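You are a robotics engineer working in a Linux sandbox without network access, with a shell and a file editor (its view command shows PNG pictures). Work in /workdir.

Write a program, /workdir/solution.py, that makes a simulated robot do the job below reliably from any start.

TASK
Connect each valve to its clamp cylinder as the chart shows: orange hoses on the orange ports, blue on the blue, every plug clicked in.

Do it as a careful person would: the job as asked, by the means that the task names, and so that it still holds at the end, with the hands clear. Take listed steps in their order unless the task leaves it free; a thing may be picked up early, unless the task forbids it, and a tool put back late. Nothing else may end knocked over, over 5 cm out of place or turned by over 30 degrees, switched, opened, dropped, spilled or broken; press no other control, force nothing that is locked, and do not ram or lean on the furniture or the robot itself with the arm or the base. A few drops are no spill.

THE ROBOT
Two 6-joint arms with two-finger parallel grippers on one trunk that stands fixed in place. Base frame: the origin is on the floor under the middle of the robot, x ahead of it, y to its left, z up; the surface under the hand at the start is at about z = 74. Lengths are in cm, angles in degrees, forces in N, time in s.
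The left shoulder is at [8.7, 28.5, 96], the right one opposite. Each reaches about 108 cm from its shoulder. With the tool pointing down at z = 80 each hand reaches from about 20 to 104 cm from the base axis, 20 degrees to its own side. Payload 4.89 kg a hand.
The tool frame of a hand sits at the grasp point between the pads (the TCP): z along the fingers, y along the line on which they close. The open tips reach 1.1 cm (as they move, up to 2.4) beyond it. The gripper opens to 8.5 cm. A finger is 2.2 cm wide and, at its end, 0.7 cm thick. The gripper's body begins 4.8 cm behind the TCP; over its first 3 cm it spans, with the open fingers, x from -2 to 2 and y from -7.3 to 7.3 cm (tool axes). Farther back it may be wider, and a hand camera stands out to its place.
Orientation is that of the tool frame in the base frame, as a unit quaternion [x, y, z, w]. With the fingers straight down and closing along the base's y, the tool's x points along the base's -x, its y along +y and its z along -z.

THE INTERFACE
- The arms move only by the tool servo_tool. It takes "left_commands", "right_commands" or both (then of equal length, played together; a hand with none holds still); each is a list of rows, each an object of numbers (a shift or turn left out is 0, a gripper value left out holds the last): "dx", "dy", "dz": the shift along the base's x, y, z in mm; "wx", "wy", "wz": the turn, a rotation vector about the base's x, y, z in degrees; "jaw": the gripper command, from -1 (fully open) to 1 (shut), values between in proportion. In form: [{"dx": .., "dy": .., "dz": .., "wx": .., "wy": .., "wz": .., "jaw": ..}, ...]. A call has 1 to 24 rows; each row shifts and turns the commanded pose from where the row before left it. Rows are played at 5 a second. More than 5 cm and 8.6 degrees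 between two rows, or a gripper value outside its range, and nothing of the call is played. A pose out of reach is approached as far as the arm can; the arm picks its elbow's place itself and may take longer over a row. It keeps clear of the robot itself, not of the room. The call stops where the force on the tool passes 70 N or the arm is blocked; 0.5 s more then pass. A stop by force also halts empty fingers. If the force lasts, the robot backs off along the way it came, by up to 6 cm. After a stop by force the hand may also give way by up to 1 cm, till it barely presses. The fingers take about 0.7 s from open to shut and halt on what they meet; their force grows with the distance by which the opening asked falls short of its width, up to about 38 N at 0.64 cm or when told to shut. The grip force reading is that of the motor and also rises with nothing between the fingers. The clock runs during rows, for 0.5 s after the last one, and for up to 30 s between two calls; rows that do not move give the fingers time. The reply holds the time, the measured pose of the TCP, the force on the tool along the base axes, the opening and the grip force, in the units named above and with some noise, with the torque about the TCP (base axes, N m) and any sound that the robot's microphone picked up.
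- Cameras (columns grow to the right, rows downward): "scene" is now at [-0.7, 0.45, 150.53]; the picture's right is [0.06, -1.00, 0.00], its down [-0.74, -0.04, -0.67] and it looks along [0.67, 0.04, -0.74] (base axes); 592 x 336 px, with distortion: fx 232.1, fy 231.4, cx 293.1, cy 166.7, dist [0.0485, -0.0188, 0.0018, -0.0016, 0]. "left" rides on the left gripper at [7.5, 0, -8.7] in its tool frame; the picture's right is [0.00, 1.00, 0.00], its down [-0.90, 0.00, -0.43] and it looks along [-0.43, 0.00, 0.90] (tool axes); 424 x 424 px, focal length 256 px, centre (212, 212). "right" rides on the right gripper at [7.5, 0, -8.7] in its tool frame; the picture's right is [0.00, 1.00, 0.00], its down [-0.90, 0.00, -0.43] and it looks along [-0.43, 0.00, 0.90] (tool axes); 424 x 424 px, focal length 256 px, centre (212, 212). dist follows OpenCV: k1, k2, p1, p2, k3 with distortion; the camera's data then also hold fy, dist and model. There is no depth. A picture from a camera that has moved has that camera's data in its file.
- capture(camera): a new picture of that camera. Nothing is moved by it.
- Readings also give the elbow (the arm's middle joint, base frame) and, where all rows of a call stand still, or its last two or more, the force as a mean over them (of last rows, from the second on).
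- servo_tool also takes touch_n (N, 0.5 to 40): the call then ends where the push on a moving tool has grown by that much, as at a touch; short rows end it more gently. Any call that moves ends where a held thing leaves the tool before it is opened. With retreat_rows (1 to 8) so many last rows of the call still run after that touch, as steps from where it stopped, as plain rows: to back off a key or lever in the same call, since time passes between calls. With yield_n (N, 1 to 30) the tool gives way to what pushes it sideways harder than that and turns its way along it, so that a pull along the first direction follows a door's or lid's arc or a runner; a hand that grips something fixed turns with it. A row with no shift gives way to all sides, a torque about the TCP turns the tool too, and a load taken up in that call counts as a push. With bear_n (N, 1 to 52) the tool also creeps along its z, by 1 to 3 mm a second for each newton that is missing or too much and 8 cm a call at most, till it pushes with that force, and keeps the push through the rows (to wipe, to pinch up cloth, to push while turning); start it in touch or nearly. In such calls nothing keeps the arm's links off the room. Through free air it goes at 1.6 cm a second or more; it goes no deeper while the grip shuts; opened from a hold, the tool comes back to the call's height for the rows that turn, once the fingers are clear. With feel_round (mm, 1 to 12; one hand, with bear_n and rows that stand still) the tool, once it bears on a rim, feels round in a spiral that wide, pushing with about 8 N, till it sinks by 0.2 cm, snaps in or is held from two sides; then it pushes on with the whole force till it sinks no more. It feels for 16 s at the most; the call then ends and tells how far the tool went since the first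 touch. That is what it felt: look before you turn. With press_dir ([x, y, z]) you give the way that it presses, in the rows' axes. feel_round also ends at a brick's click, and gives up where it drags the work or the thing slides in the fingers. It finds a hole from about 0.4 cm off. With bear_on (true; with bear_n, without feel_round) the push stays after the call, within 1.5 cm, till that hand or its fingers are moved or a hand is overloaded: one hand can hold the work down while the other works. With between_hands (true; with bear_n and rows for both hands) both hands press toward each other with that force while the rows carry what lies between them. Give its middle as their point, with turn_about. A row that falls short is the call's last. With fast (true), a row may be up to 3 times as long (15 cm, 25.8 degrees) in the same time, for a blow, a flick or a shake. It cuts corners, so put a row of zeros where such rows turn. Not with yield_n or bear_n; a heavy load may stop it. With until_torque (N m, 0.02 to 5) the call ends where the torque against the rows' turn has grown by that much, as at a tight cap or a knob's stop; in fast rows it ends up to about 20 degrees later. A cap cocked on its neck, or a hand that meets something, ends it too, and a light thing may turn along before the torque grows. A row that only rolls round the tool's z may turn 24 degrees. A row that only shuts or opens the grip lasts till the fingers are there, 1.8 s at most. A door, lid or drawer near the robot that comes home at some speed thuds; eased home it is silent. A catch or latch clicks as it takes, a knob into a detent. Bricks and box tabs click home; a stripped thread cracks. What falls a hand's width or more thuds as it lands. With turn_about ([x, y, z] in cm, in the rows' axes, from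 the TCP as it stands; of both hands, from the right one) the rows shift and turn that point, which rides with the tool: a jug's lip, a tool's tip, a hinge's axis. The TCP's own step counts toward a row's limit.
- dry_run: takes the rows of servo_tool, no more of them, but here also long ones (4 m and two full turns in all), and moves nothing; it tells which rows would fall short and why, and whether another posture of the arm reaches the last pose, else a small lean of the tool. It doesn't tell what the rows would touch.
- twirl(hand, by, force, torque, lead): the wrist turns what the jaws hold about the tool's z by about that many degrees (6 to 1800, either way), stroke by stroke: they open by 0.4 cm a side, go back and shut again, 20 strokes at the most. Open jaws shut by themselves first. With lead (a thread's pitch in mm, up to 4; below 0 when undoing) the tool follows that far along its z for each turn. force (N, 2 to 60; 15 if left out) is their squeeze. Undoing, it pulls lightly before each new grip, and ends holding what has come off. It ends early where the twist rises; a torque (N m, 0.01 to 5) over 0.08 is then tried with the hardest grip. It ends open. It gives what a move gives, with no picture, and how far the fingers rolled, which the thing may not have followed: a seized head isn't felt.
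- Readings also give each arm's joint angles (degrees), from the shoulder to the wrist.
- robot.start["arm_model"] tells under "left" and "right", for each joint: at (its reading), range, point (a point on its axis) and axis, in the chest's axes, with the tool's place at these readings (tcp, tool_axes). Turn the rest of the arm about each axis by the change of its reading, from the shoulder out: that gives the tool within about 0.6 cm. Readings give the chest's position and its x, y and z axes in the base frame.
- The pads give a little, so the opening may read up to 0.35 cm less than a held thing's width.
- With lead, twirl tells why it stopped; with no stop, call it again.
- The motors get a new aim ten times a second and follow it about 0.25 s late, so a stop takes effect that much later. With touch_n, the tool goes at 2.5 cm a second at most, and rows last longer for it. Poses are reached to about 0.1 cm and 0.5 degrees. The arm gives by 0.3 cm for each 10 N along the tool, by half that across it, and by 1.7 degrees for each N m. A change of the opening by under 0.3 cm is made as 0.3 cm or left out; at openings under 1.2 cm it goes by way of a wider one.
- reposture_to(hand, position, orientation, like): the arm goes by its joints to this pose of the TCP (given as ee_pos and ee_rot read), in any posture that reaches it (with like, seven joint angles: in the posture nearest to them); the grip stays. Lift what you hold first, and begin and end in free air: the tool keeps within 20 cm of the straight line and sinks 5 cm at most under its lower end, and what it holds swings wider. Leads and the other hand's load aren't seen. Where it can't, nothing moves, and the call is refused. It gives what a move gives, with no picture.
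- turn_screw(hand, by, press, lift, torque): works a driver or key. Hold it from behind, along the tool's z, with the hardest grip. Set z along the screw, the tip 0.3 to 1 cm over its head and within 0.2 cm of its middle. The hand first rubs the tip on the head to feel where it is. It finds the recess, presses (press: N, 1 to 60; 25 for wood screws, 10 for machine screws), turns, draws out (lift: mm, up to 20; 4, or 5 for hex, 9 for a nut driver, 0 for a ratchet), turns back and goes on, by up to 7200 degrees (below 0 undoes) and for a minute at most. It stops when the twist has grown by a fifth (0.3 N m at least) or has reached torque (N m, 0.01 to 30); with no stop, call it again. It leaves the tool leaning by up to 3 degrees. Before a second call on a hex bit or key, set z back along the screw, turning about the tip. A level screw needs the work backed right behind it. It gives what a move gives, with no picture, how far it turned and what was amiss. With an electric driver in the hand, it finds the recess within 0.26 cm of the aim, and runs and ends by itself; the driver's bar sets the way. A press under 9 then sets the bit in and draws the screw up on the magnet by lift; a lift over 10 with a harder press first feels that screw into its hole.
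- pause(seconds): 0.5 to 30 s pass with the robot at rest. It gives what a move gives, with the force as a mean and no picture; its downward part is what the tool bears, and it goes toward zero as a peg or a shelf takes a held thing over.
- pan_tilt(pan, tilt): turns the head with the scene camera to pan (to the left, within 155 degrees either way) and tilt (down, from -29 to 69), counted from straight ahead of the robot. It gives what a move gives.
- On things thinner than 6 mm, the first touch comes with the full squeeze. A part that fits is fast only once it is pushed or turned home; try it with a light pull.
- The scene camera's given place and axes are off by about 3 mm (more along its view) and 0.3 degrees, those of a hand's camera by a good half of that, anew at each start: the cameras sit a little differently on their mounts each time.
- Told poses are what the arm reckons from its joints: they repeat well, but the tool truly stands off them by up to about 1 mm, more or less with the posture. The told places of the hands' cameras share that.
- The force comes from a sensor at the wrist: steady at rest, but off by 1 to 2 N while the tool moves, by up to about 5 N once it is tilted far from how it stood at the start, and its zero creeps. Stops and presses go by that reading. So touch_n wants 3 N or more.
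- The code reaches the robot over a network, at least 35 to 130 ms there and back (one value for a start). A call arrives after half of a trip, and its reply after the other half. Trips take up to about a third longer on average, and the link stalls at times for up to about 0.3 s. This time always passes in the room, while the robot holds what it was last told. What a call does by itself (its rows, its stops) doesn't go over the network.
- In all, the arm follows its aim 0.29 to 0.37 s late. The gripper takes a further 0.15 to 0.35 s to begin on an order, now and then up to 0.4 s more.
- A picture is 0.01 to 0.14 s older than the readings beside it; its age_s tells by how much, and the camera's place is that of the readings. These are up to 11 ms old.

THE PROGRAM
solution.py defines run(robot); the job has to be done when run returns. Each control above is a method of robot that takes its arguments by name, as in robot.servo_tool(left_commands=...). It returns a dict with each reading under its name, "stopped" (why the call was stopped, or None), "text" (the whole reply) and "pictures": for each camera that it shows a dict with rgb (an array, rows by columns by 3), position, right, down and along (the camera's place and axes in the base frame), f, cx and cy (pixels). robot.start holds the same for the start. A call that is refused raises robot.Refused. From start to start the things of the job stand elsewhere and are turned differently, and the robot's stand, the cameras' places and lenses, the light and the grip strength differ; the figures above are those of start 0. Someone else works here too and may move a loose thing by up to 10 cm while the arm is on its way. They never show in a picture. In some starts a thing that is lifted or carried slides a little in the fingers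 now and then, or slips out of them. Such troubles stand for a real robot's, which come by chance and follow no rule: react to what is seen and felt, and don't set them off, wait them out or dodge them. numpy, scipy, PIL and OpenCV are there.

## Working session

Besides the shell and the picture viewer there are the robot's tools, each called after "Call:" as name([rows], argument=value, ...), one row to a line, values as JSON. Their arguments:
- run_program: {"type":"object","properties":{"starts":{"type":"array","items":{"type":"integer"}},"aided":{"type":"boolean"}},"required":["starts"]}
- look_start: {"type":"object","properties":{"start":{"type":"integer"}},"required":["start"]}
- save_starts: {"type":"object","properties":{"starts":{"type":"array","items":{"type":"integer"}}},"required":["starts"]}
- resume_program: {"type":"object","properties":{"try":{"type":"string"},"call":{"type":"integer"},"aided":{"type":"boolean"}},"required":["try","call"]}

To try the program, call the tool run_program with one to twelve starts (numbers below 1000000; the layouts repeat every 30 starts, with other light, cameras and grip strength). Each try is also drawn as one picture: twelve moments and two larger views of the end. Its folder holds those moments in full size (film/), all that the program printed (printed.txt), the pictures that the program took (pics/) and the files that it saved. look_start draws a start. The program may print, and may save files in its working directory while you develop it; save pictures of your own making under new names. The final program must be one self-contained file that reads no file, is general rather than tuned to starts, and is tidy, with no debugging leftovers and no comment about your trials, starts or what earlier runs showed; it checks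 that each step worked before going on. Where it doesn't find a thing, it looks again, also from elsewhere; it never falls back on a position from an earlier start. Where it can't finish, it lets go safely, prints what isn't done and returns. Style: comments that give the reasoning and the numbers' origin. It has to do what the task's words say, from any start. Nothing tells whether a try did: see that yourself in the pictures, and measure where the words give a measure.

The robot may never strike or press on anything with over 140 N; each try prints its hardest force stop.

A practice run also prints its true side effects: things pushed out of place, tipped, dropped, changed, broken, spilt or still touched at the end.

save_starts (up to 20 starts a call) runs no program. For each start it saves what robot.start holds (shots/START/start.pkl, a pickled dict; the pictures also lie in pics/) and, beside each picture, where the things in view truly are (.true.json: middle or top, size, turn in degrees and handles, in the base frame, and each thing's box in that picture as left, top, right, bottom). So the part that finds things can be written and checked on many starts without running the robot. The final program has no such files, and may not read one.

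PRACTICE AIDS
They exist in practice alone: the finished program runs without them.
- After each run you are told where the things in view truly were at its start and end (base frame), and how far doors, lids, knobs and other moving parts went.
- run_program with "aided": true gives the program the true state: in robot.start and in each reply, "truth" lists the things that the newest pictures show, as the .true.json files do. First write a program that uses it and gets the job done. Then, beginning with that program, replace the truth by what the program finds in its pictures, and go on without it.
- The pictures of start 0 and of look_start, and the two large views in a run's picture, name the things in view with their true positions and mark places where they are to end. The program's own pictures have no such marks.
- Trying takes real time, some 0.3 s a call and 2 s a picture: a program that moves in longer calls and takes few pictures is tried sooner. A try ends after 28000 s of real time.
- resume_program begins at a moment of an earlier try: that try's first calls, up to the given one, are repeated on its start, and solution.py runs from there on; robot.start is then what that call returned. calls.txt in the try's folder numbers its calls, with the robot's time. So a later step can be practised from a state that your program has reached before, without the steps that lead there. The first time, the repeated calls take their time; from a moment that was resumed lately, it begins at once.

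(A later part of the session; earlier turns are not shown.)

```bash
cd /workdir; ls; wc -l src/*; cat build.sh; cat src/a_geometry.py src/b_arms.py
```

```text
base.py
build.sh
crop.py
e1.py
e2.py
e3.py
e4.py
e5.py
e6.py
e7.py
e8.py
geo.py
k1.py
kin.py
m1.py
mont.py
off.py
pics
rigs.npy
runs
shots
show.py
show2.py
solution.py
src
start0
t1.py
t2.py
t3.py
t4.py
t5.py
t6.py
t7.py
t8.py
v
  138 src/a_geometry.py
  161 src/b_arms.py
   87 src/c_view.py
  167 src/d_vision.py
   48 src/e_bench.py
  341 src/f_job.py
   14 src/x_data.py
  956 total
#!/bin/sh
cd /workdir; cat src/[a-h]_*.py $1 > solution.py
from collections import namedtuple
from itertools import permutations, product

import cv2
import numpy as np
from scipy.optimize import least_squares
from scipy.spatial import cKDTree
from scipy.spatial.transform import Rotation

# ---------------------------------------------------------------- sizes (cm, degrees)
# The sizes of the parts were measured in the hand cameras' pictures.
TABLE = 74.0                     # given by the task
ORANGE, BLUE = 0, 1
COLOUR_NAMES = ("orange", "blue")

# The rig's frame: origin in the middle of the valves' row of ports, at the ports' top;
# x away from the robot, y to the left. Valves and cylinders count from the left, as
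# they do on the chart. Ports 0 to 7 are the valves', 8 to 15 the cylinders';
# even ones are orange, odd ones blue.
PORTS = np.array([(0, y + side, 0) for y in (11.1, 3.7, -3.7, -11.1) for side in (1.8, -1.8)]
                 + [(x, y, 0) for y in (12, 4, -4, -12) for x in (-9.1, -15.7)], float)
PORT_HEIGHT = 5.0                # over the table
RING_OUTER, RING_INNER, RING_THICK = 1.1, 0.63, 0.35
RIG_LOW, RIG_HIGH = np.array([-24.0, -15.5, -5.0]), np.array([5.0, 15.5, 0.0])

# A plug, from its tip: metal nose and collar, coloured sleeve, metal ferrule, hose.
SLEEVE_RADIUS, SLEEVE_HALF = 0.8, 1.0
TIP_AHEAD = 3.2                  # the tip, from the sleeve's middle
SEAT_DEPTH = 1.4                 # the tip of a plug that has clicked in, under the port's top

PAD_HALF, PAD_END = 1.1, 2.35    # the pads in the tool frame, when nearly shut
OPEN = 8.52                      # the widest opening

UP = np.array([0.0, 0.0, 1.0])


class Trouble(Exception):
    """A step has not worked; the job takes stock and goes on from what it finds."""


# ---------------------------------------------------------------- geometry
def unit(v):
    return v / np.linalg.norm(v, axis=-1, keepdims=True)


def dot(a, b):
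    return np.sum(a * b, axis=-1)


def toward(azimuth):
    """The level direction at that angle from the base's x."""
    a = np.radians(azimuth)
    return np.stack([np.cos(a), np.sin(a), np.zeros_like(a)], -1)


def azimuth_of(v):
    return np.degrees(np.arctan2(v[..., 1], v[..., 0]))


def wrap(angle):
    return (angle + 180) % 360 - 180


def angle_between(a, b):
    return np.degrees(np.arccos(np.clip(dot(unit(a), unit(b)), -1, 1)))


def attitude(azimuth, tilt, bank=0.0):
    """Tool axes with the camera's side toward azimuth and the gripper leaning that way by tilt."""
    angles = np.stack(np.broadcast_arrays(azimuth, tilt, bank + 180.0), -1)
    return Rotation.from_euler("ZYX", angles, degrees=True).as_matrix()


def frame(z, x):
    """Axes with that z, and with x as near to the given one as it can be."""
    z = unit(z)
    x = unit(x - z * dot(x, z))
    return np.column_stack([x, np.cross(z, x), z])


class Pose(namedtuple("Pose", "p R")):
    """A frame's origin and its axes (the columns of R), in the base frame."""

    def place(self, local):
        return self.p + np.asarray(local) @ self.R.T

    def local(self, point):
        return (np.asarray(point) - self.p) @ self.R

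    def shifted(self, step):
        return Pose(self.p + step, self.R)

    def backed(self, distance):
        return self.shifted(-distance * self.R[:, 2])

    def at_height(self, z):
        return self.shifted((z - self.p[2]) * UP)


class Plug(namedtuple("Plug", "centre axis")):
    """The middle of a plug's sleeve and the direction of its tip."""

    @property
    def tip(self):
        return self.centre + TIP_AHEAD * self.axis

    def seen_from(self, pose):
        return Plug(pose.local(self.centre), self.axis @ pose.R)

    def carried_by(self, pose):
        return Plug(pose.place(self.centre), pose.R @ self.axis)


def standing(tip):
    return Plug(tip + TIP_AHEAD * UP, -UP)


def grip_for(slant, depth):
    """Where a plug is to lie in the tool frame.

    It is slanted against the fingers, so that its hose passes the gripper's body and the
    hand's camera sees it from the side. Its axis runs `depth` inside the pads' rear corner.
    Their front corner is 1.35 ahead of the sleeve's middle: that leaves it 0.45 over the
    port when the plug is home.
    """
    s, c = np.sin(np.radians(slant)), np.cos(np.radians(slant))
    axis, across = np.array([s, 0, c]), np.array([c, 0, -s])
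    along = PAD_HALF * s + PAD_END * c - 1.35
    aside = -PAD_HALF * c - PAD_END * s + depth
    return Plug(along * axis + aside * across, axis)


def pose_for(grip, plug, side):
    """The tool pose that puts a plug held as `grip` at `plug`, with the camera toward `side`."""
    R = frame(plug.axis, side) @ frame(grip.axis, np.array([1.0, 0, 0])).T
    return Pose(plug.centre - R @ grip.centre, R)


# ---------------------------------------------------------------- the arms
# Spheres (x, y, z, radius; tool frame) round the gripper behind its fingers, as the other
# hand's camera shows it: camera and stalk, cable box, finger linkages, body and wrist.
GRIPPER = np.array([(7.5, 0, -8.7, 2.1), (5, 0, -10.5, 1.3), (-3.8, 0, -8.5, 2.0),
                    (0, 3.6, -4, 2.2), (0, -3.6, -4, 2.2), (0, 0, -8.5, 3.9),
                    (0, 0, -13, 4.0), (0, 0, -18, 4.2)])
CAMERA = np.array([7.5, 0, -8.7])
CAMERA_TILT = 25.4               # between the camera's view and the fingers


class Hand:
    """One arm: its geometry, its camera's correction, and the plug that it holds."""

    def __init__(self, name, start):
        self.name = name
        self.side = 1 if name == "left" else -1
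        self.lens_shift = 0.0    # how far along its view the camera truly sits ahead of its told place
        self.grip = None         # the held plug, in the tool frame
        model = start["arm_model"][name]
        # Of the seven joints listed, the third is fixed.
        joints = np.delete(np.array(model["point"], float), 2, 0) + start["chest position"]
        normal = unit(np.array(model["axis"][1], float))
        tcp = np.array(model["tcp"]) + start["chest position"]
        roll_axis, bend_axis = (unit(np.array(model["axis"][i], float)) for i in (6, 5))
        centre = joints[4] + bend_axis * dot(joints[5] - joints[4], bend_axis)

        def span(a, b):
            return np.linalg.norm(np.cross(b - a, normal))

        self.shoulder = joints[0]
        self.upper, self.fore = span(joints[1], joints[2]), span(joints[2], joints[3])
        self.knuckle = span(joints[3], centre)
        self.offset = dot(centre - joints[0], normal)
        self.length = abs(dot(tcp - centre, roll_axis))

    def posture(self, p, R):
        """For many tool poses: the arm's heading, how far (degrees) its joints stay from their
        limits and from singular postures, and spheres round its links (centres, radii)."""
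        centre = p - self.length * R[:, :, 2]
        arm = centre - self.shoulder
        level = np.maximum(np.hypot(arm[:, 0], arm[:, 1]), abs(self.offset))
        heading = azimuth_of(arm) - np.degrees(np.arcsin(self.offset / level))
        ahead, normal = toward(heading), toward(heading + 90)
        knuckle = unit(np.cross(R[:, :, 2], normal))
        wrist = centre - self.knuckle * knuckle
        fore_end = wrist - self.offset * normal
        reach = np.linalg.norm(fore_end - self.shoulder, axis=1)
        line = unit(fore_end - self.shoulder)
        along = (self.upper ** 2 - self.fore ** 2 + reach ** 2) / (2 * reach)
        out = np.sqrt(np.maximum(self.upper ** 2 - along ** 2, 0))
        elbow = self.shoulder + along[:, None] * line + out[:, None] * np.cross(line, normal)
        fold = np.degrees(np.arccos(np.clip(
            (reach ** 2 - self.upper ** 2 - self.fore ** 2) / (2 * self.upper * self.fore), -1, 1)))
        bend = angle_between(R[:, :, 2], normal)
        roll = angle_between(R[:, :, 0], -knuckle)
        slack = np.min([fold - 15, 155 - fold, bend - 20, 160 - bend, 170 - roll,
                        dot(line, ahead) * 90], axis=0)
        links = [(centre, 6.0), (wrist, 8.5), (fore_end, 6.0), (elbow, 7.0),
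                 (elbow + self.offset * normal, 7.0)]
        links += [(fore_end + (elbow - fore_end) * k / 4, 5.0) for k in (1, 2, 3)]
        centres = np.concatenate([p[:, None] + GRIPPER[:, :3] @ R.transpose(0, 2, 1),
                                  np.stack([c for c, _ in links], 1)], 1)
        return heading, slack, centres, np.r_[GRIPPER[:, 3], [r for _, r in links]]

    def angles(self, pose):
        """Azimuth, tilt and bank. The roll joint ends where the camera's side points along the
        arm, so the azimuth is counted from there: between two such, the wrist never winds up."""
        azimuth, tilt, bank = Rotation.from_matrix(pose.R).as_euler("ZYX", degrees=True)
        heading = self.posture(pose.p[None], pose.R[None])[0][0]
        return np.array([heading + (azimuth - heading) % 360, tilt, wrap(bank - 180)])

    def path(self, a, b, shares):
        """Positions and axes at those shares of the way from pose a to pose b."""
        first, last, s = self.angles(a), self.angles(b), np.asarray(shares)[:, None]
        return a.p + s * (b.p - a.p), attitude(*(first + s * (last - first)).T)

    def sweep(self, *poses):
        """The joints' least slack and the links' spheres on the way through those poses."""
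        legs = [self.path(a, b, np.linspace(0, 1, 8)) for a, b in zip(poses, poses[1:])]
        p, R = map(np.concatenate, zip(*legs)) if legs else (poses[0].p[None], poses[0].R[None])
        _, slack, centres, radii = self.posture(p, R)
        return slack.min(), centres, radii


def camera_pose(position, azimuth, tilt):
    """The tool pose that puts its camera at that position."""
    R = attitude(azimuth, tilt)
    return Pose(np.asarray(position) - R @ CAMERA, R)


def jaw_command(gap):
    return float(1 - 2 * gap / OPEN)


class Driver:
    """Plays moves on the robot and keeps its latest readings."""

    def __init__(self, robot):
        self.robot = robot
        self.now = robot.start
        self.sounds = []
        self.left, self.right = self.hands = [Hand(name, robot.start) for name in ("left", "right")]

    def other(self, hand):
        return self.right if hand is self.left else self.left

    def reading(self, hand, name):
        return np.array(self.now[f"{hand.name}_{name}"], float)

    def pose(self, hand):
        return Pose(self.reading(hand, "ee_pos"), Rotation.from_quat(self.reading(hand, "ee_rot")).as_matrix())

    def note(self, reply):
        self.now = reply
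        if reply.get("heard"):
            self.sounds.append(str(reply["heard"]))

    def play(self, rows, **options):
        """One call with {hand: rows}; tells why it stopped, if it did."""
        self.note(self.robot.servo_tool(**{f"{hand.name}_commands": r for hand, r in rows.items()}, **options))
        return self.now["stopped"]

    def move(self, goals, step=4.8, jaw=None, **options):
        """Brings {hand: pose} there together, at up to `step` cm a row. Each call starts and ends
        gently, so that a hanging hose swings little; that puts its top speed at 1.5 times the mean."""
        starts = {hand: self.pose(hand) for hand in goals}
        rows_needed = 1.5 * max(max(np.linalg.norm(goal.p - starts[hand].p) / step,
                                    np.linalg.norm(hand.angles(goal) - hand.angles(starts[hand])) / 8.0)
                                for hand, goal in goals.items())
        calls = max(1, int(np.ceil(rows_needed / 24)))
        t = np.linspace(0, 1, max(2, int(np.ceil(rows_needed / calls))) + 1)
        for call in range(calls):
            rows, ends = {}, {}
            for hand, goal in goals.items():
                p, R = hand.path(starts[hand], goal, (call + t * t * (3 - 2 * t)) / calls)
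                turns = Rotation.from_matrix(R[1:] @ R[:-1].transpose(0, 2, 1)).as_rotvec(degrees=True)
                rows[hand] = [dict(zip(("dx", "dy", "dz", "wx", "wy", "wz"), map(float, row)))
                              for row in np.c_[10 * np.diff(p, axis=0), turns]]
                if jaw is not None:
                    rows[hand][0]["jaw"] = jaw_command(jaw)
                ends[hand] = p[-1]
            stopped = self.play(rows, **options)
            short = max(np.linalg.norm(self.pose(hand).p - end) for hand, end in ends.items())
            if stopped or short > 1.0:
                raise Trouble(f"a move ended early: {stopped or 'out of reach'}")

    def open_to(self, hands, gap):
        self.play({hand: [{"jaw": jaw_command(gap)}] for hand in hands})

    def pause(self, seconds):
        self.note(self.robot.pause(seconds=seconds))

    def picture(self, camera):
        return View(self.robot.capture(camera=camera)["pictures"][camera])

    def look(self, hand):
        view = self.picture(hand.name)
        view.position += hand.lens_shift * view.axes[2]
        return view
```

```bash
cd /workdir; cat src/c_view.py src/d_vision.py
```

```text
# ---------------------------------------------------------------- pictures
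COLOURED = 0.2                   # the least that a colour map shows on a part of that colour


class View:
    """A picture with its camera, and for each colour a map of how strongly it shows."""

    def __init__(self, picture):
        self.position = np.array(picture["position"], float)
        self.axes = np.array([picture[k] for k in ("right", "down", "along")], float)
        self.focal = np.array([picture["f"], picture.get("fy", picture["f"])])
        self.middle = np.array([picture["cx"], picture["cy"]]) - 0.5     # from corners to pixel centres
        self.dist = picture.get("dist")
        self.rgb = np.asarray(picture["rgb"], np.float32)
        red, _, blue = np.moveaxis(self.rgb, 2, 0)
        # Red less blue, as a share of the brightness: about 0.5 on the orange parts, -0.4 on the
        # blue ones and under 0.15 on bench and metal. The 40 keeps the grain of dark parts out,
        # and the cap at 380 keeps highlights from washing the colour out.
        warmth = (red - blue) / (np.minimum(self.rgb.sum(2), 380) + 40)
        self.colour = (warmth, -warmth)
        # The plain difference blends evenly across a blurred edge, so edges are placed by that.
        self.contrast = (red - blue, blue - red)

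    def project(self, points):
        c = (np.asarray(points) - self.position) @ self.axes.T
        x, y = np.moveaxis(c[..., :2] / np.maximum(c[..., 2:], 1e-3), -1, 0)
        if self.dist is not None:
            k1, k2, p1, p2, k3 = self.dist
            r2 = np.minimum(x * x + y * y, 3.0)       # the lens model holds only within the picture
            gain = 1 + r2 * (k1 + r2 * (k2 + r2 * k3))
            x, y = (x * gain + 2 * p1 * x * y + p2 * (r2 + 2 * x * x),
                    y * gain + p1 * (r2 + 2 * y * y) + 2 * p2 * x * y)
        return np.stack([x, y], -1) * self.focal + self.middle

    def rays(self, pixels):
        """Directions through pixels of a hand's camera, which has no distortion."""
        xy = (np.asarray(pixels, float) - self.middle) / self.focal
        return unit(np.concatenate([xy, np.ones_like(xy[..., :1])], -1) @ self.axes)

    def sample(self, image, pixels, outside=0.0):
        flat = np.clip(pixels, -1e4, 1e4).astype(np.float32).reshape(-1, pixels.shape[-2], 2)
        values = cv2.remap(image, flat, None, cv2.INTER_LINEAR, borderValue=outside)
        return values.reshape(pixels.shape[:-1] + image.shape[2:])

    def shade(self, colour, points):
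        return self.sample(self.colour[colour], self.project(points))

    def edges(self, colour, pixels, normals, reach):
        """How far along each normal, within reach, the colour ends; and where it clearly does."""
        steps = np.arange(-reach - 1.5, reach + 1.6, 0.5)
        level = self.sample(self.contrast[colour], pixels[:, None] + steps[:, None] * normals[:, None])
        drop = level[:, :-4] - level[:, 4:]
        rows, peak = np.arange(len(drop)), 1 + drop[:, 1:-1].argmax(1)
        before, top, after = (drop[rows, peak + k] for k in (-1, 0, 1))
        shift = steps[peak + 2] + 0.25 * (after - before) / np.maximum(2 * top - before - after, 1e-3)
        inside, outside = (self.sample(self.colour[colour], pixels + (shift + k)[:, None] * normals, 1.0)
                           for k in (-2, 2.5))
        return shift, (top >= np.maximum(before, after)) & (inside > COLOURED) & (outside < inside - 0.12)


def grid(low, high, z, pitch):
    """Points on a level plane; the first index runs along x."""
    x, y = (np.arange(a, b, pitch) for a, b in zip(low, high))
    return np.stack(np.broadcast_arrays(x[:, None], y[None, :], z), -1)


def rig_pose(x, y, z, yaw):
    return Pose(np.array([x, y, z]), Rotation.from_euler("z", yaw, degrees=True).as_matrix())


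def spot_rig(view):
    """The rig's rough pose, by laying the pattern of its 16 rings over the bench; or None."""
    pitch = 0.25
    plane = grid((25, -60), (120, 60), TABLE + PORT_HEIGHT, pitch)
    warmth = view.shade(ORANGE, plane)
    spots = cv2.GaussianBlur(warmth, (0, 0), 0.6 / pitch) - cv2.GaussianBlur(warmth, (0, 0), 1.8 / pitch)
    spots = np.tanh(spots / 0.15)                     # no single ring may outweigh the others
    best = (0.35, None)                               # a full match scores 0.55 to 0.75
    for yaw in range(-30, 31):
        cells = np.round(rig_pose(0, 0, 0, yaw).place(PORTS)[:, :2] / pitch).astype(int)
        score = sum((-1) ** k * np.roll(spots, tuple(-cell), (0, 1)) for k, cell in enumerate(cells)) / 16
        at = np.unravel_index(score.argmax(), score.shape)
        if score[at] > best[0]:
            best = (score[at], rig_pose(*plane[at], yaw))
    return best[1]


def chart_points(rig, across, up):
    """Points on the chart, which stands 8.5 behind the valves and leans back by 28 degrees."""
    lean = np.radians(28)
    return rig.place(np.stack(np.broadcast_arrays(
        8.5 + up * np.sin(lean), across, up * np.cos(lean) - PORT_HEIGHT), -1))


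def read_chart(view, rig):
    """For each valve the cylinder that the chart's lines lead to; None if that isn't plain."""
    pitch = 0.125
    flat = grid((0, -35), (32, 35), 0, pitch)
    warmth = view.shade(ORANGE, chart_points(rig, flat[..., 1], flat[..., 0]))
    spots = cv2.GaussianBlur(warmth, (0, 0), 0.35 / pitch) - cv2.GaussianBlur(warmth, (0, 0), 1.2 / pitch)
    # Two rows of four boxes, each with an orange dot and, to its right, a blue one.
    layout = {(row, box, colour): np.round(np.array([-9.65 * row, -8.95 * box - 2.85 * colour]) / pitch).astype(int)
              for row, box, colour in product(range(2), range(4), range(2))}
    # The chart may be turned a little, so each dot is allowed 0.6 cm of play.
    near = [cv2.dilate(sign * spots, np.ones((11, 11))) + sign * spots for sign in (1, -1)]
    score = sum(np.roll(np.tanh(near[key[2]] / 0.3), tuple(-cell), (0, 1)) for key, cell in layout.items())
    corner = np.array(np.unravel_index(score.argmax(), score.shape))
    window = np.array(list(product(range(-7, 8), repeat=2)))
    dots = {}
    for key, cell in layout.items():
        cells = (corner + cell + window) % spots.shape
        dots[key] = cells[np.argmax((-1) ** key[2] * spots[tuple(cells.T)])]
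    # A line drops 1.6 cm from a valve's dot, runs straight across, and drops 1.6 cm to the cylinder's.
    stub = np.array([1.6 / pitch, 0])
    thin = warmth - cv2.medianBlur(((warmth + 1) * 127).astype(np.uint8), 21) / 127 + 1
    drawn = np.zeros((4, 4))
    for valve, cylinder, colour in product(range(4), range(4), range(2)):
        line = np.linspace(dots[0, valve, colour] - stub, dots[1, cylinder, colour] + stub, 60)
        ink = cv2.dilate((-1) ** colour * thin, np.ones((3, 3)))
        drawn[valve, cylinder] += np.mean(ink[tuple(np.round(line).astype(int).T % np.array(ink.shape)[:, None])] > 0.05) / 2
    links = max(permutations(range(4)), key=lambda order: drawn[range(4), order].sum())
    return links if drawn[range(4), links].min() > 0.7 else None


Fit = namedtuple("Fit", "values spread seen")


def fit_outlines(outline, views, spread, reaches, play=0.1):
    """Fits a model to the colour edges in some views.

    outline(values, view) gives for points on the model's outline their colours, places,
    tangents and outward directions. The values start at zero and are held there by `spread`.
    Each view may also be shifted by about `play` pixels, and its edges may lie a little outward
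    or inward, as shading and blur make them. Returns the values, their remaining spread, and
    for each view which of the points were seen where the model puts them.
    """
    count = len(spread)
    spread = np.r_[spread, np.tile([play, play, 0.3], len(views))]
    x = np.zeros(len(spread))

    def misses(x):
        out = []
        for view, extra, (targets, normals, _) in zip(views, x[count:].reshape(-1, 3), found):
            pixels = view.project(outline(x[:count], view)[1]) + extra[:2]
            out.append(dot(pixels - targets, normals) + extra[2])
        return out

    for reach in reaches:
        found = []
        for view, extra in zip(views, x[count:].reshape(-1, 3)):
            colours, points, tangents, outward = outline(x[:count], view)
            pixels = view.project(points)
            normals = unit(view.project(points + 0.01 * tangents) - pixels)[:, ::-1] * (1, -1)
            normals *= np.sign(dot(view.project(points + 0.01 * outward) - pixels, normals))[:, None]
            pixels += extra[:2]
            shift, clear = np.zeros(len(points)), np.zeros(len(points), bool)
            for colour in np.unique(colours):
                its = colours == colour
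                shift[its], clear[its] = view.edges(colour, pixels[its], normals[its], reach)
            found.append((pixels + np.where(clear, shift, 0)[:, None] * normals, normals, clear))
        clear = np.concatenate([f[2] for f in found])
        # Gauss-Newton; edges far from the model, which belong to other things, count less and less.
        for scale in reach * np.array([1, 0.5, 0.3, 0.2]):
            miss = np.concatenate(misses(x))
            slopes = np.array([np.concatenate(misses(x + step)) - miss for step in np.diag(spread * 1e-3)]).T * 1e3
            weight = clear / (1 + (miss / scale) ** 2) ** 2 / 0.4 ** 2       # an edge is good to 0.4 pixels
            normal = slopes.T @ (weight[:, None] * slopes) + np.eye(len(x))
            x -= spread * np.linalg.solve(normal, slopes.T @ (weight * miss) + x / spread)
    seen = [f[2] & (np.abs(miss) < 1.0) for f, miss in zip(found, misses(x))]
    return Fit(x[:count], (spread * np.sqrt(np.diag(np.linalg.inv(normal))))[:count], seen)


def fit_rig(view, rig, shift, turn, reaches):
    """The rig's pose, from its rings, if it is within about `shift` and `turn` of the given one;
    and the share of each ring's outline that was seen."""
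    outward = toward(np.arange(0, 360, 15.0) + 7.5)
    tangents = np.cross(UP, outward)
    # The outer edge of a ring is its foot on the near side and its top on the far side.
    near = dot(outward, unit(view.position - rig.place(PORTS))[:, None]) > 0

    def moved(values):
        return rig_pose(*(rig.p + values[:3]), azimuth_of(rig.R[:, 0]) + values[3])

    def outline(values, _):
        centres = moved(values).place(PORTS)[:, None]
        points = np.concatenate([centres + RING_OUTER * outward - RING_THICK * near[..., None] * UP,
                                 centres + RING_INNER * outward], 1)
        return (np.repeat(np.arange(16) % 2, points.shape[1]), points.reshape(-1, 3),
                np.tile(tangents, (32, 1)), np.tile(np.r_[outward, -outward], (16, 1)))

    # A hand camera's axes are off by about 0.15 degrees, which is 0.7 pixels.
    fit = fit_outlines(outline, [view], [shift, shift, min(shift, 0.3), turn], reaches, play=0.7)
    return moved(fit.values), fit.seen[0].reshape(16, -1).mean(1)


def sleeve_outline(plug, colour, view):
    """The sleeve's two sides and the rim where it meets the collar. Its rear end is left out:
    that face is now lit and now in shadow, so its edge can't be relied on."""
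    side = unit(np.cross(plug.axis, plug.centre - view.position))
    facing = np.cross(plug.axis, side)
    lengthwise = np.linspace(-0.82, 0.82, 12)[:, None] * plug.axis
    s, c = (f(np.radians(np.linspace(-55, 55, 12)))[:, None] for f in (np.sin, np.cos))
    points = np.r_[lengthwise + SLEEVE_RADIUS * side, lengthwise - SLEEVE_RADIUS * side,
                   SLEEVE_HALF * plug.axis + SLEEVE_RADIUS * (s * side + c * facing)]
    tangents = np.r_[np.tile(plug.axis, (24, 1)), c * side - s * facing]
    return np.full(36, colour), plug.centre + points, tangents, np.repeat([side, -side, plug.axis], 12, 0)


def fit_plug(views, colour, guess, shift, turn, reaches=(6, 3, 2)):
    """A plug's pose from its sleeve's outline in some views; None unless each of them shows it.
    `shift` (along the base's axes) and `turn` (sideways, and up or down) tell how good the guess is."""
    axes = frame(guess.axis, np.cross(guess.axis, UP) + 1e-6)

    def moved(values):
        return Plug(guess.centre + values[:3], unit(axes @ np.r_[values[3:], 1]))

    fit = fit_outlines(lambda values, view: sleeve_outline(moved(values), colour, view), views,
                       np.r_[np.broadcast_to(shift, 3), np.radians(np.broadcast_to(turn, 2))], reaches)
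    return moved(fit.values) if min(seen.reshape(3, -1).mean(1).min() for seen in fit.seen) > 0.45 else None


# What a plug looks like, as (along its axis, across it): coloured on the sleeve and, behind the
# ferrule, on the hose; not so on collar and nose, on the ferrule, and beside them all.
PLUG_PATTERN = (
    (1, list(product((-0.6, 0, 0.6), (-0.55, 0, 0.55)))),
    (1, [(-2.3, 0), (-2.6, 0), (-2.9, 0)]),
    (-1, [(1.6, -0.5), (1.6, 0), (1.6, 0.5), (2.3, 0), (2.9, 0)]),
    (-1, list(product((-0.6, 0, 0.6), (-1.15, 1.15))) + list(product((-2.2, -2.8), (-0.8, 0.8)))))


def spot_plugs(view, colour, z, axes):
    """Plugs of a colour whose sleeves are at about height z and point along one of `axes`."""
    rays = view.rays(np.stack(np.meshgrid(*map(np.arange, view.rgb.shape[1::-1])), -1))
    distance = (z - view.position[2]) / np.minimum(rays[..., 2], -1e-3)
    # Only a sleeve is so thick that a point in it is 0.5 cm from every edge; a hose's radius is 0.3.
    thick = cv2.distanceTransform((view.colour[colour] > COLOURED).astype(np.uint8), cv2.DIST_L2, 5)
    thick *= distance * dot(rays, view.axes[2]) / view.focal[0]
    cores = ((thick > 0.5) & (distance < 60)).astype(np.uint8)
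    plugs = []
    for middle in cv2.connectedComponentsWithStats(cores)[3][1:]:
        ray = view.rays(middle)
        centre = view.position + ray * (z - view.position[2]) / ray[2]
        sides = unit(np.cross(axes, ray))
        marks = []
        for sign, spots in PLUG_PATTERN:
            along, across = np.array(spots).T[..., None]
            shade = view.shade(colour, centre + along * axes[:, None] + across * sides[:, None])
            marks.append(np.mean(1 / (1 + np.exp(-sign * (shade - COLOURED) / 0.04)), 1))
        score = np.prod(marks, 0)
        if score.max() > 0.3:
            plugs.append(Plug(centre, axes[score.argmax()]))
    return plugs
```

```bash
cd /workdir; cat src/e_bench.py; cat t8.py; cat off.py
```

```text
LEVEL_AXES = toward(np.arange(0, 360, 5.0))
HANGING_AXES = unit(np.array([(x, y, -1) for x, y in product(np.arange(-0.6, 0.61, 0.1), repeat=2)]))

# A plug on the bench. side: +1 if its hose bends off to the plug's right, else -1.
# whole: its hose shows unbroken up to the other plug, so nothing lies on it.
# covers: its hose touches one of the other colour. room: free width beside its axis.
Loose = namedtuple("Loose", "plug colour side whole covers room")


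def survey_bench(view):
    """The plugs that lie in a view from above, and points on all the coloured things in it."""
    masks = [(shade > COLOURED).astype(np.uint8) for shade in view.colour]
    labels = [cv2.connectedComponents(mask)[1] for mask in masks]

    def on_bench(mask):
        rays = view.rays(np.argwhere(mask)[:, ::-1])
        return view.position + rays * (TABLE + 0.5 - view.position[2]) / rays[:, 2:]

    found = []
    for colour in (ORANGE, BLUE):
        for guess in spot_plugs(view, colour, TABLE + SLEEVE_RADIUS, LEVEL_AXES):
            plug = fit_plug([view], colour, guess, (0.3, 0.3, 0.1), (6, 3), (3, 2))
            if plug is not None:
                stub = view.project(plug.centre - np.linspace(2.2, 3.2, 6)[:, None] * plug.axis)
                column, row = np.clip(np.round(stub).astype(int), 0, np.array(view.rgb.shape[1::-1]) - 1).T
                found.append((plug, colour, labels[colour][row, column].max()))
    clutter = on_bench(masks[0] | masks[1])
    loose = []
    for plug, colour, label in found:
        hose = (labels[colour] == label) & (label > 0)
        others = [other for other in found if other[0] is not plug]
        right = unit(np.cross(plug.axis, UP))
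        # The bend tells the side; the other plug doesn't, as the legs may lie crossed.
        course = on_bench(hose) - plug.centre
        behind = -dot(course, plug.axis)
        bend = course[behind > 0.7 * behind.max(initial=0)]
        # The fingers come lower than a plug's top from 2.3 behind the sleeve's middle to 1.3 ahead.
        metal = [other.centre + ahead * other.axis + across * np.cross(other.axis, UP)
                 for other, _, _ in others for ahead, across in ((1.7, 0.8), (1.7, -0.8), (2.4, 0), (3.2, 0), (-1.4, 0))]
        near = np.vstack([clutter] + metal) - plug.centre
        aside = np.abs(dot(near, right))[np.abs(dot(near, plug.axis) + 0.5) < 1.8]
        touching = cv2.dilate(hose.astype(np.uint8), np.ones((7, 7))) & masks[1 - colour]
        loose.append(Loose(plug, colour, 1 if dot(bend, right).sum() > 0 else -1,
                           label > 0 and any(other[1:] == (colour, label) for other in others),
                           bool(touching.any()), aside[aside > 1.15].min(initial=5.0)))
    return loose, clutter


from off import *
import pickle,time
from solution import *
class Fake:
    def __init__(s,k): s.start=pickle.load(open(f'shots/{k}/start.pkl','rb'))
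for s in S:
    j=Job(Fake(s)); j.rig=rig_pose(*RIG[s],79,0); j.links=(2,0,3,1); loose=[]
    for h in j.hands:
        f,j.clutter[h.name]=survey_bench(View(pic(pics(f'013_start{s}',h.name)[1]))); loose+=f
    print(s,RIG[s],''.join('w' if l.whole else '-' for l in loose),''.join('c' if l.covers else '-' for l in loose),min(l.room for l in loose).round(1))
    out=[];t=time.time()
    for l in loose:
        c=j.choose([l],l.colour,j.ports_of(l.colour)); out.append('X' if c is None else c[1].name[0]+str(int(round(np.degrees(np.arcsin(c[2].axis[0]))))))
    print('   ',*out); out=[]
    for k in range(8):
        ports=j.ports_of(k); o=''
        for h in j.hands:
            for side in(1,-1):
                h.grip=grip_for(36,.7)
                try: L,held=j.plan_hand_over(h,side,ports); o+='%d/%d/%d:%d '%L
                except Trouble: o+='X '
        for g in (36,48):
          for h in j.hands: h.grip=grip_for(g,.7)
          for ht in((22 if k else 13),2.5):
            try: P=j.plan_ports(ports,ht); o+=' [%d %d]'%tuple(round(h.angles(P[h])[0]) for h in j.hands)
            except Trouble: o+=' [X]'
        if s in(7,12,27): print('     ',k,o)
        j.seated|=set(ports.values())
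import json,glob,cv2,numpy as np,importlib,sys,os,re
np.set_printoptions(precision=2,suppress=True,linewidth=170)
def pic(f):
    d=json.load(open(f[:-4]+'.json')); d['rgb']=cv2.imread(f)[...,::-1].copy(); return d
def pics(run,cam='*'): return sorted(glob.glob(f'runs/{run}/pics/*_{cam}.png'))
def mont(ims,cols,out='v/a.png'):
    H=max(i.shape[0] for i in ims); W=max(i.shape[1] for i in ims)
    ims=[cv2.copyMakeBorder(np.ascontiguousarray(i),0,H-i.shape[0],0,W-i.shape[1],0) for i in ims]
    while len(ims)%cols: ims.append(ims[0]*0)
    cv2.imwrite(out,np.vstack([np.hstack(ims[r:r+cols]) for r in range(0,len(ims),cols)])[...,::-1])
S=[29,7,16,12,27,9,8,6,3,15,25,10]
RIG=np.round(np.load('rigs.npy')[:,:2]/5)*5
def overlay(so,v,c,q,half=60,k=4):
    m=v.project(q.centre).round().astype(int); im=cv2.getRectSubPix(v.rgb.astype(np.uint8),(2*half+1,2*half+1),(float(m[0]),float(m[1]))); im=cv2.resize(im,None,fx=k,fy=k,interpolation=cv2.INTER_CUBIC)
    for p in list(v.project(so.sleeve_outline(q,c,v)[1]))+[v.project(q.tip)]:
        cv2.circle(im,tuple(((p-m+half+.5)*k-.5).round().astype(int).tolist()),1,(0,255,0),-1)
    return im
```

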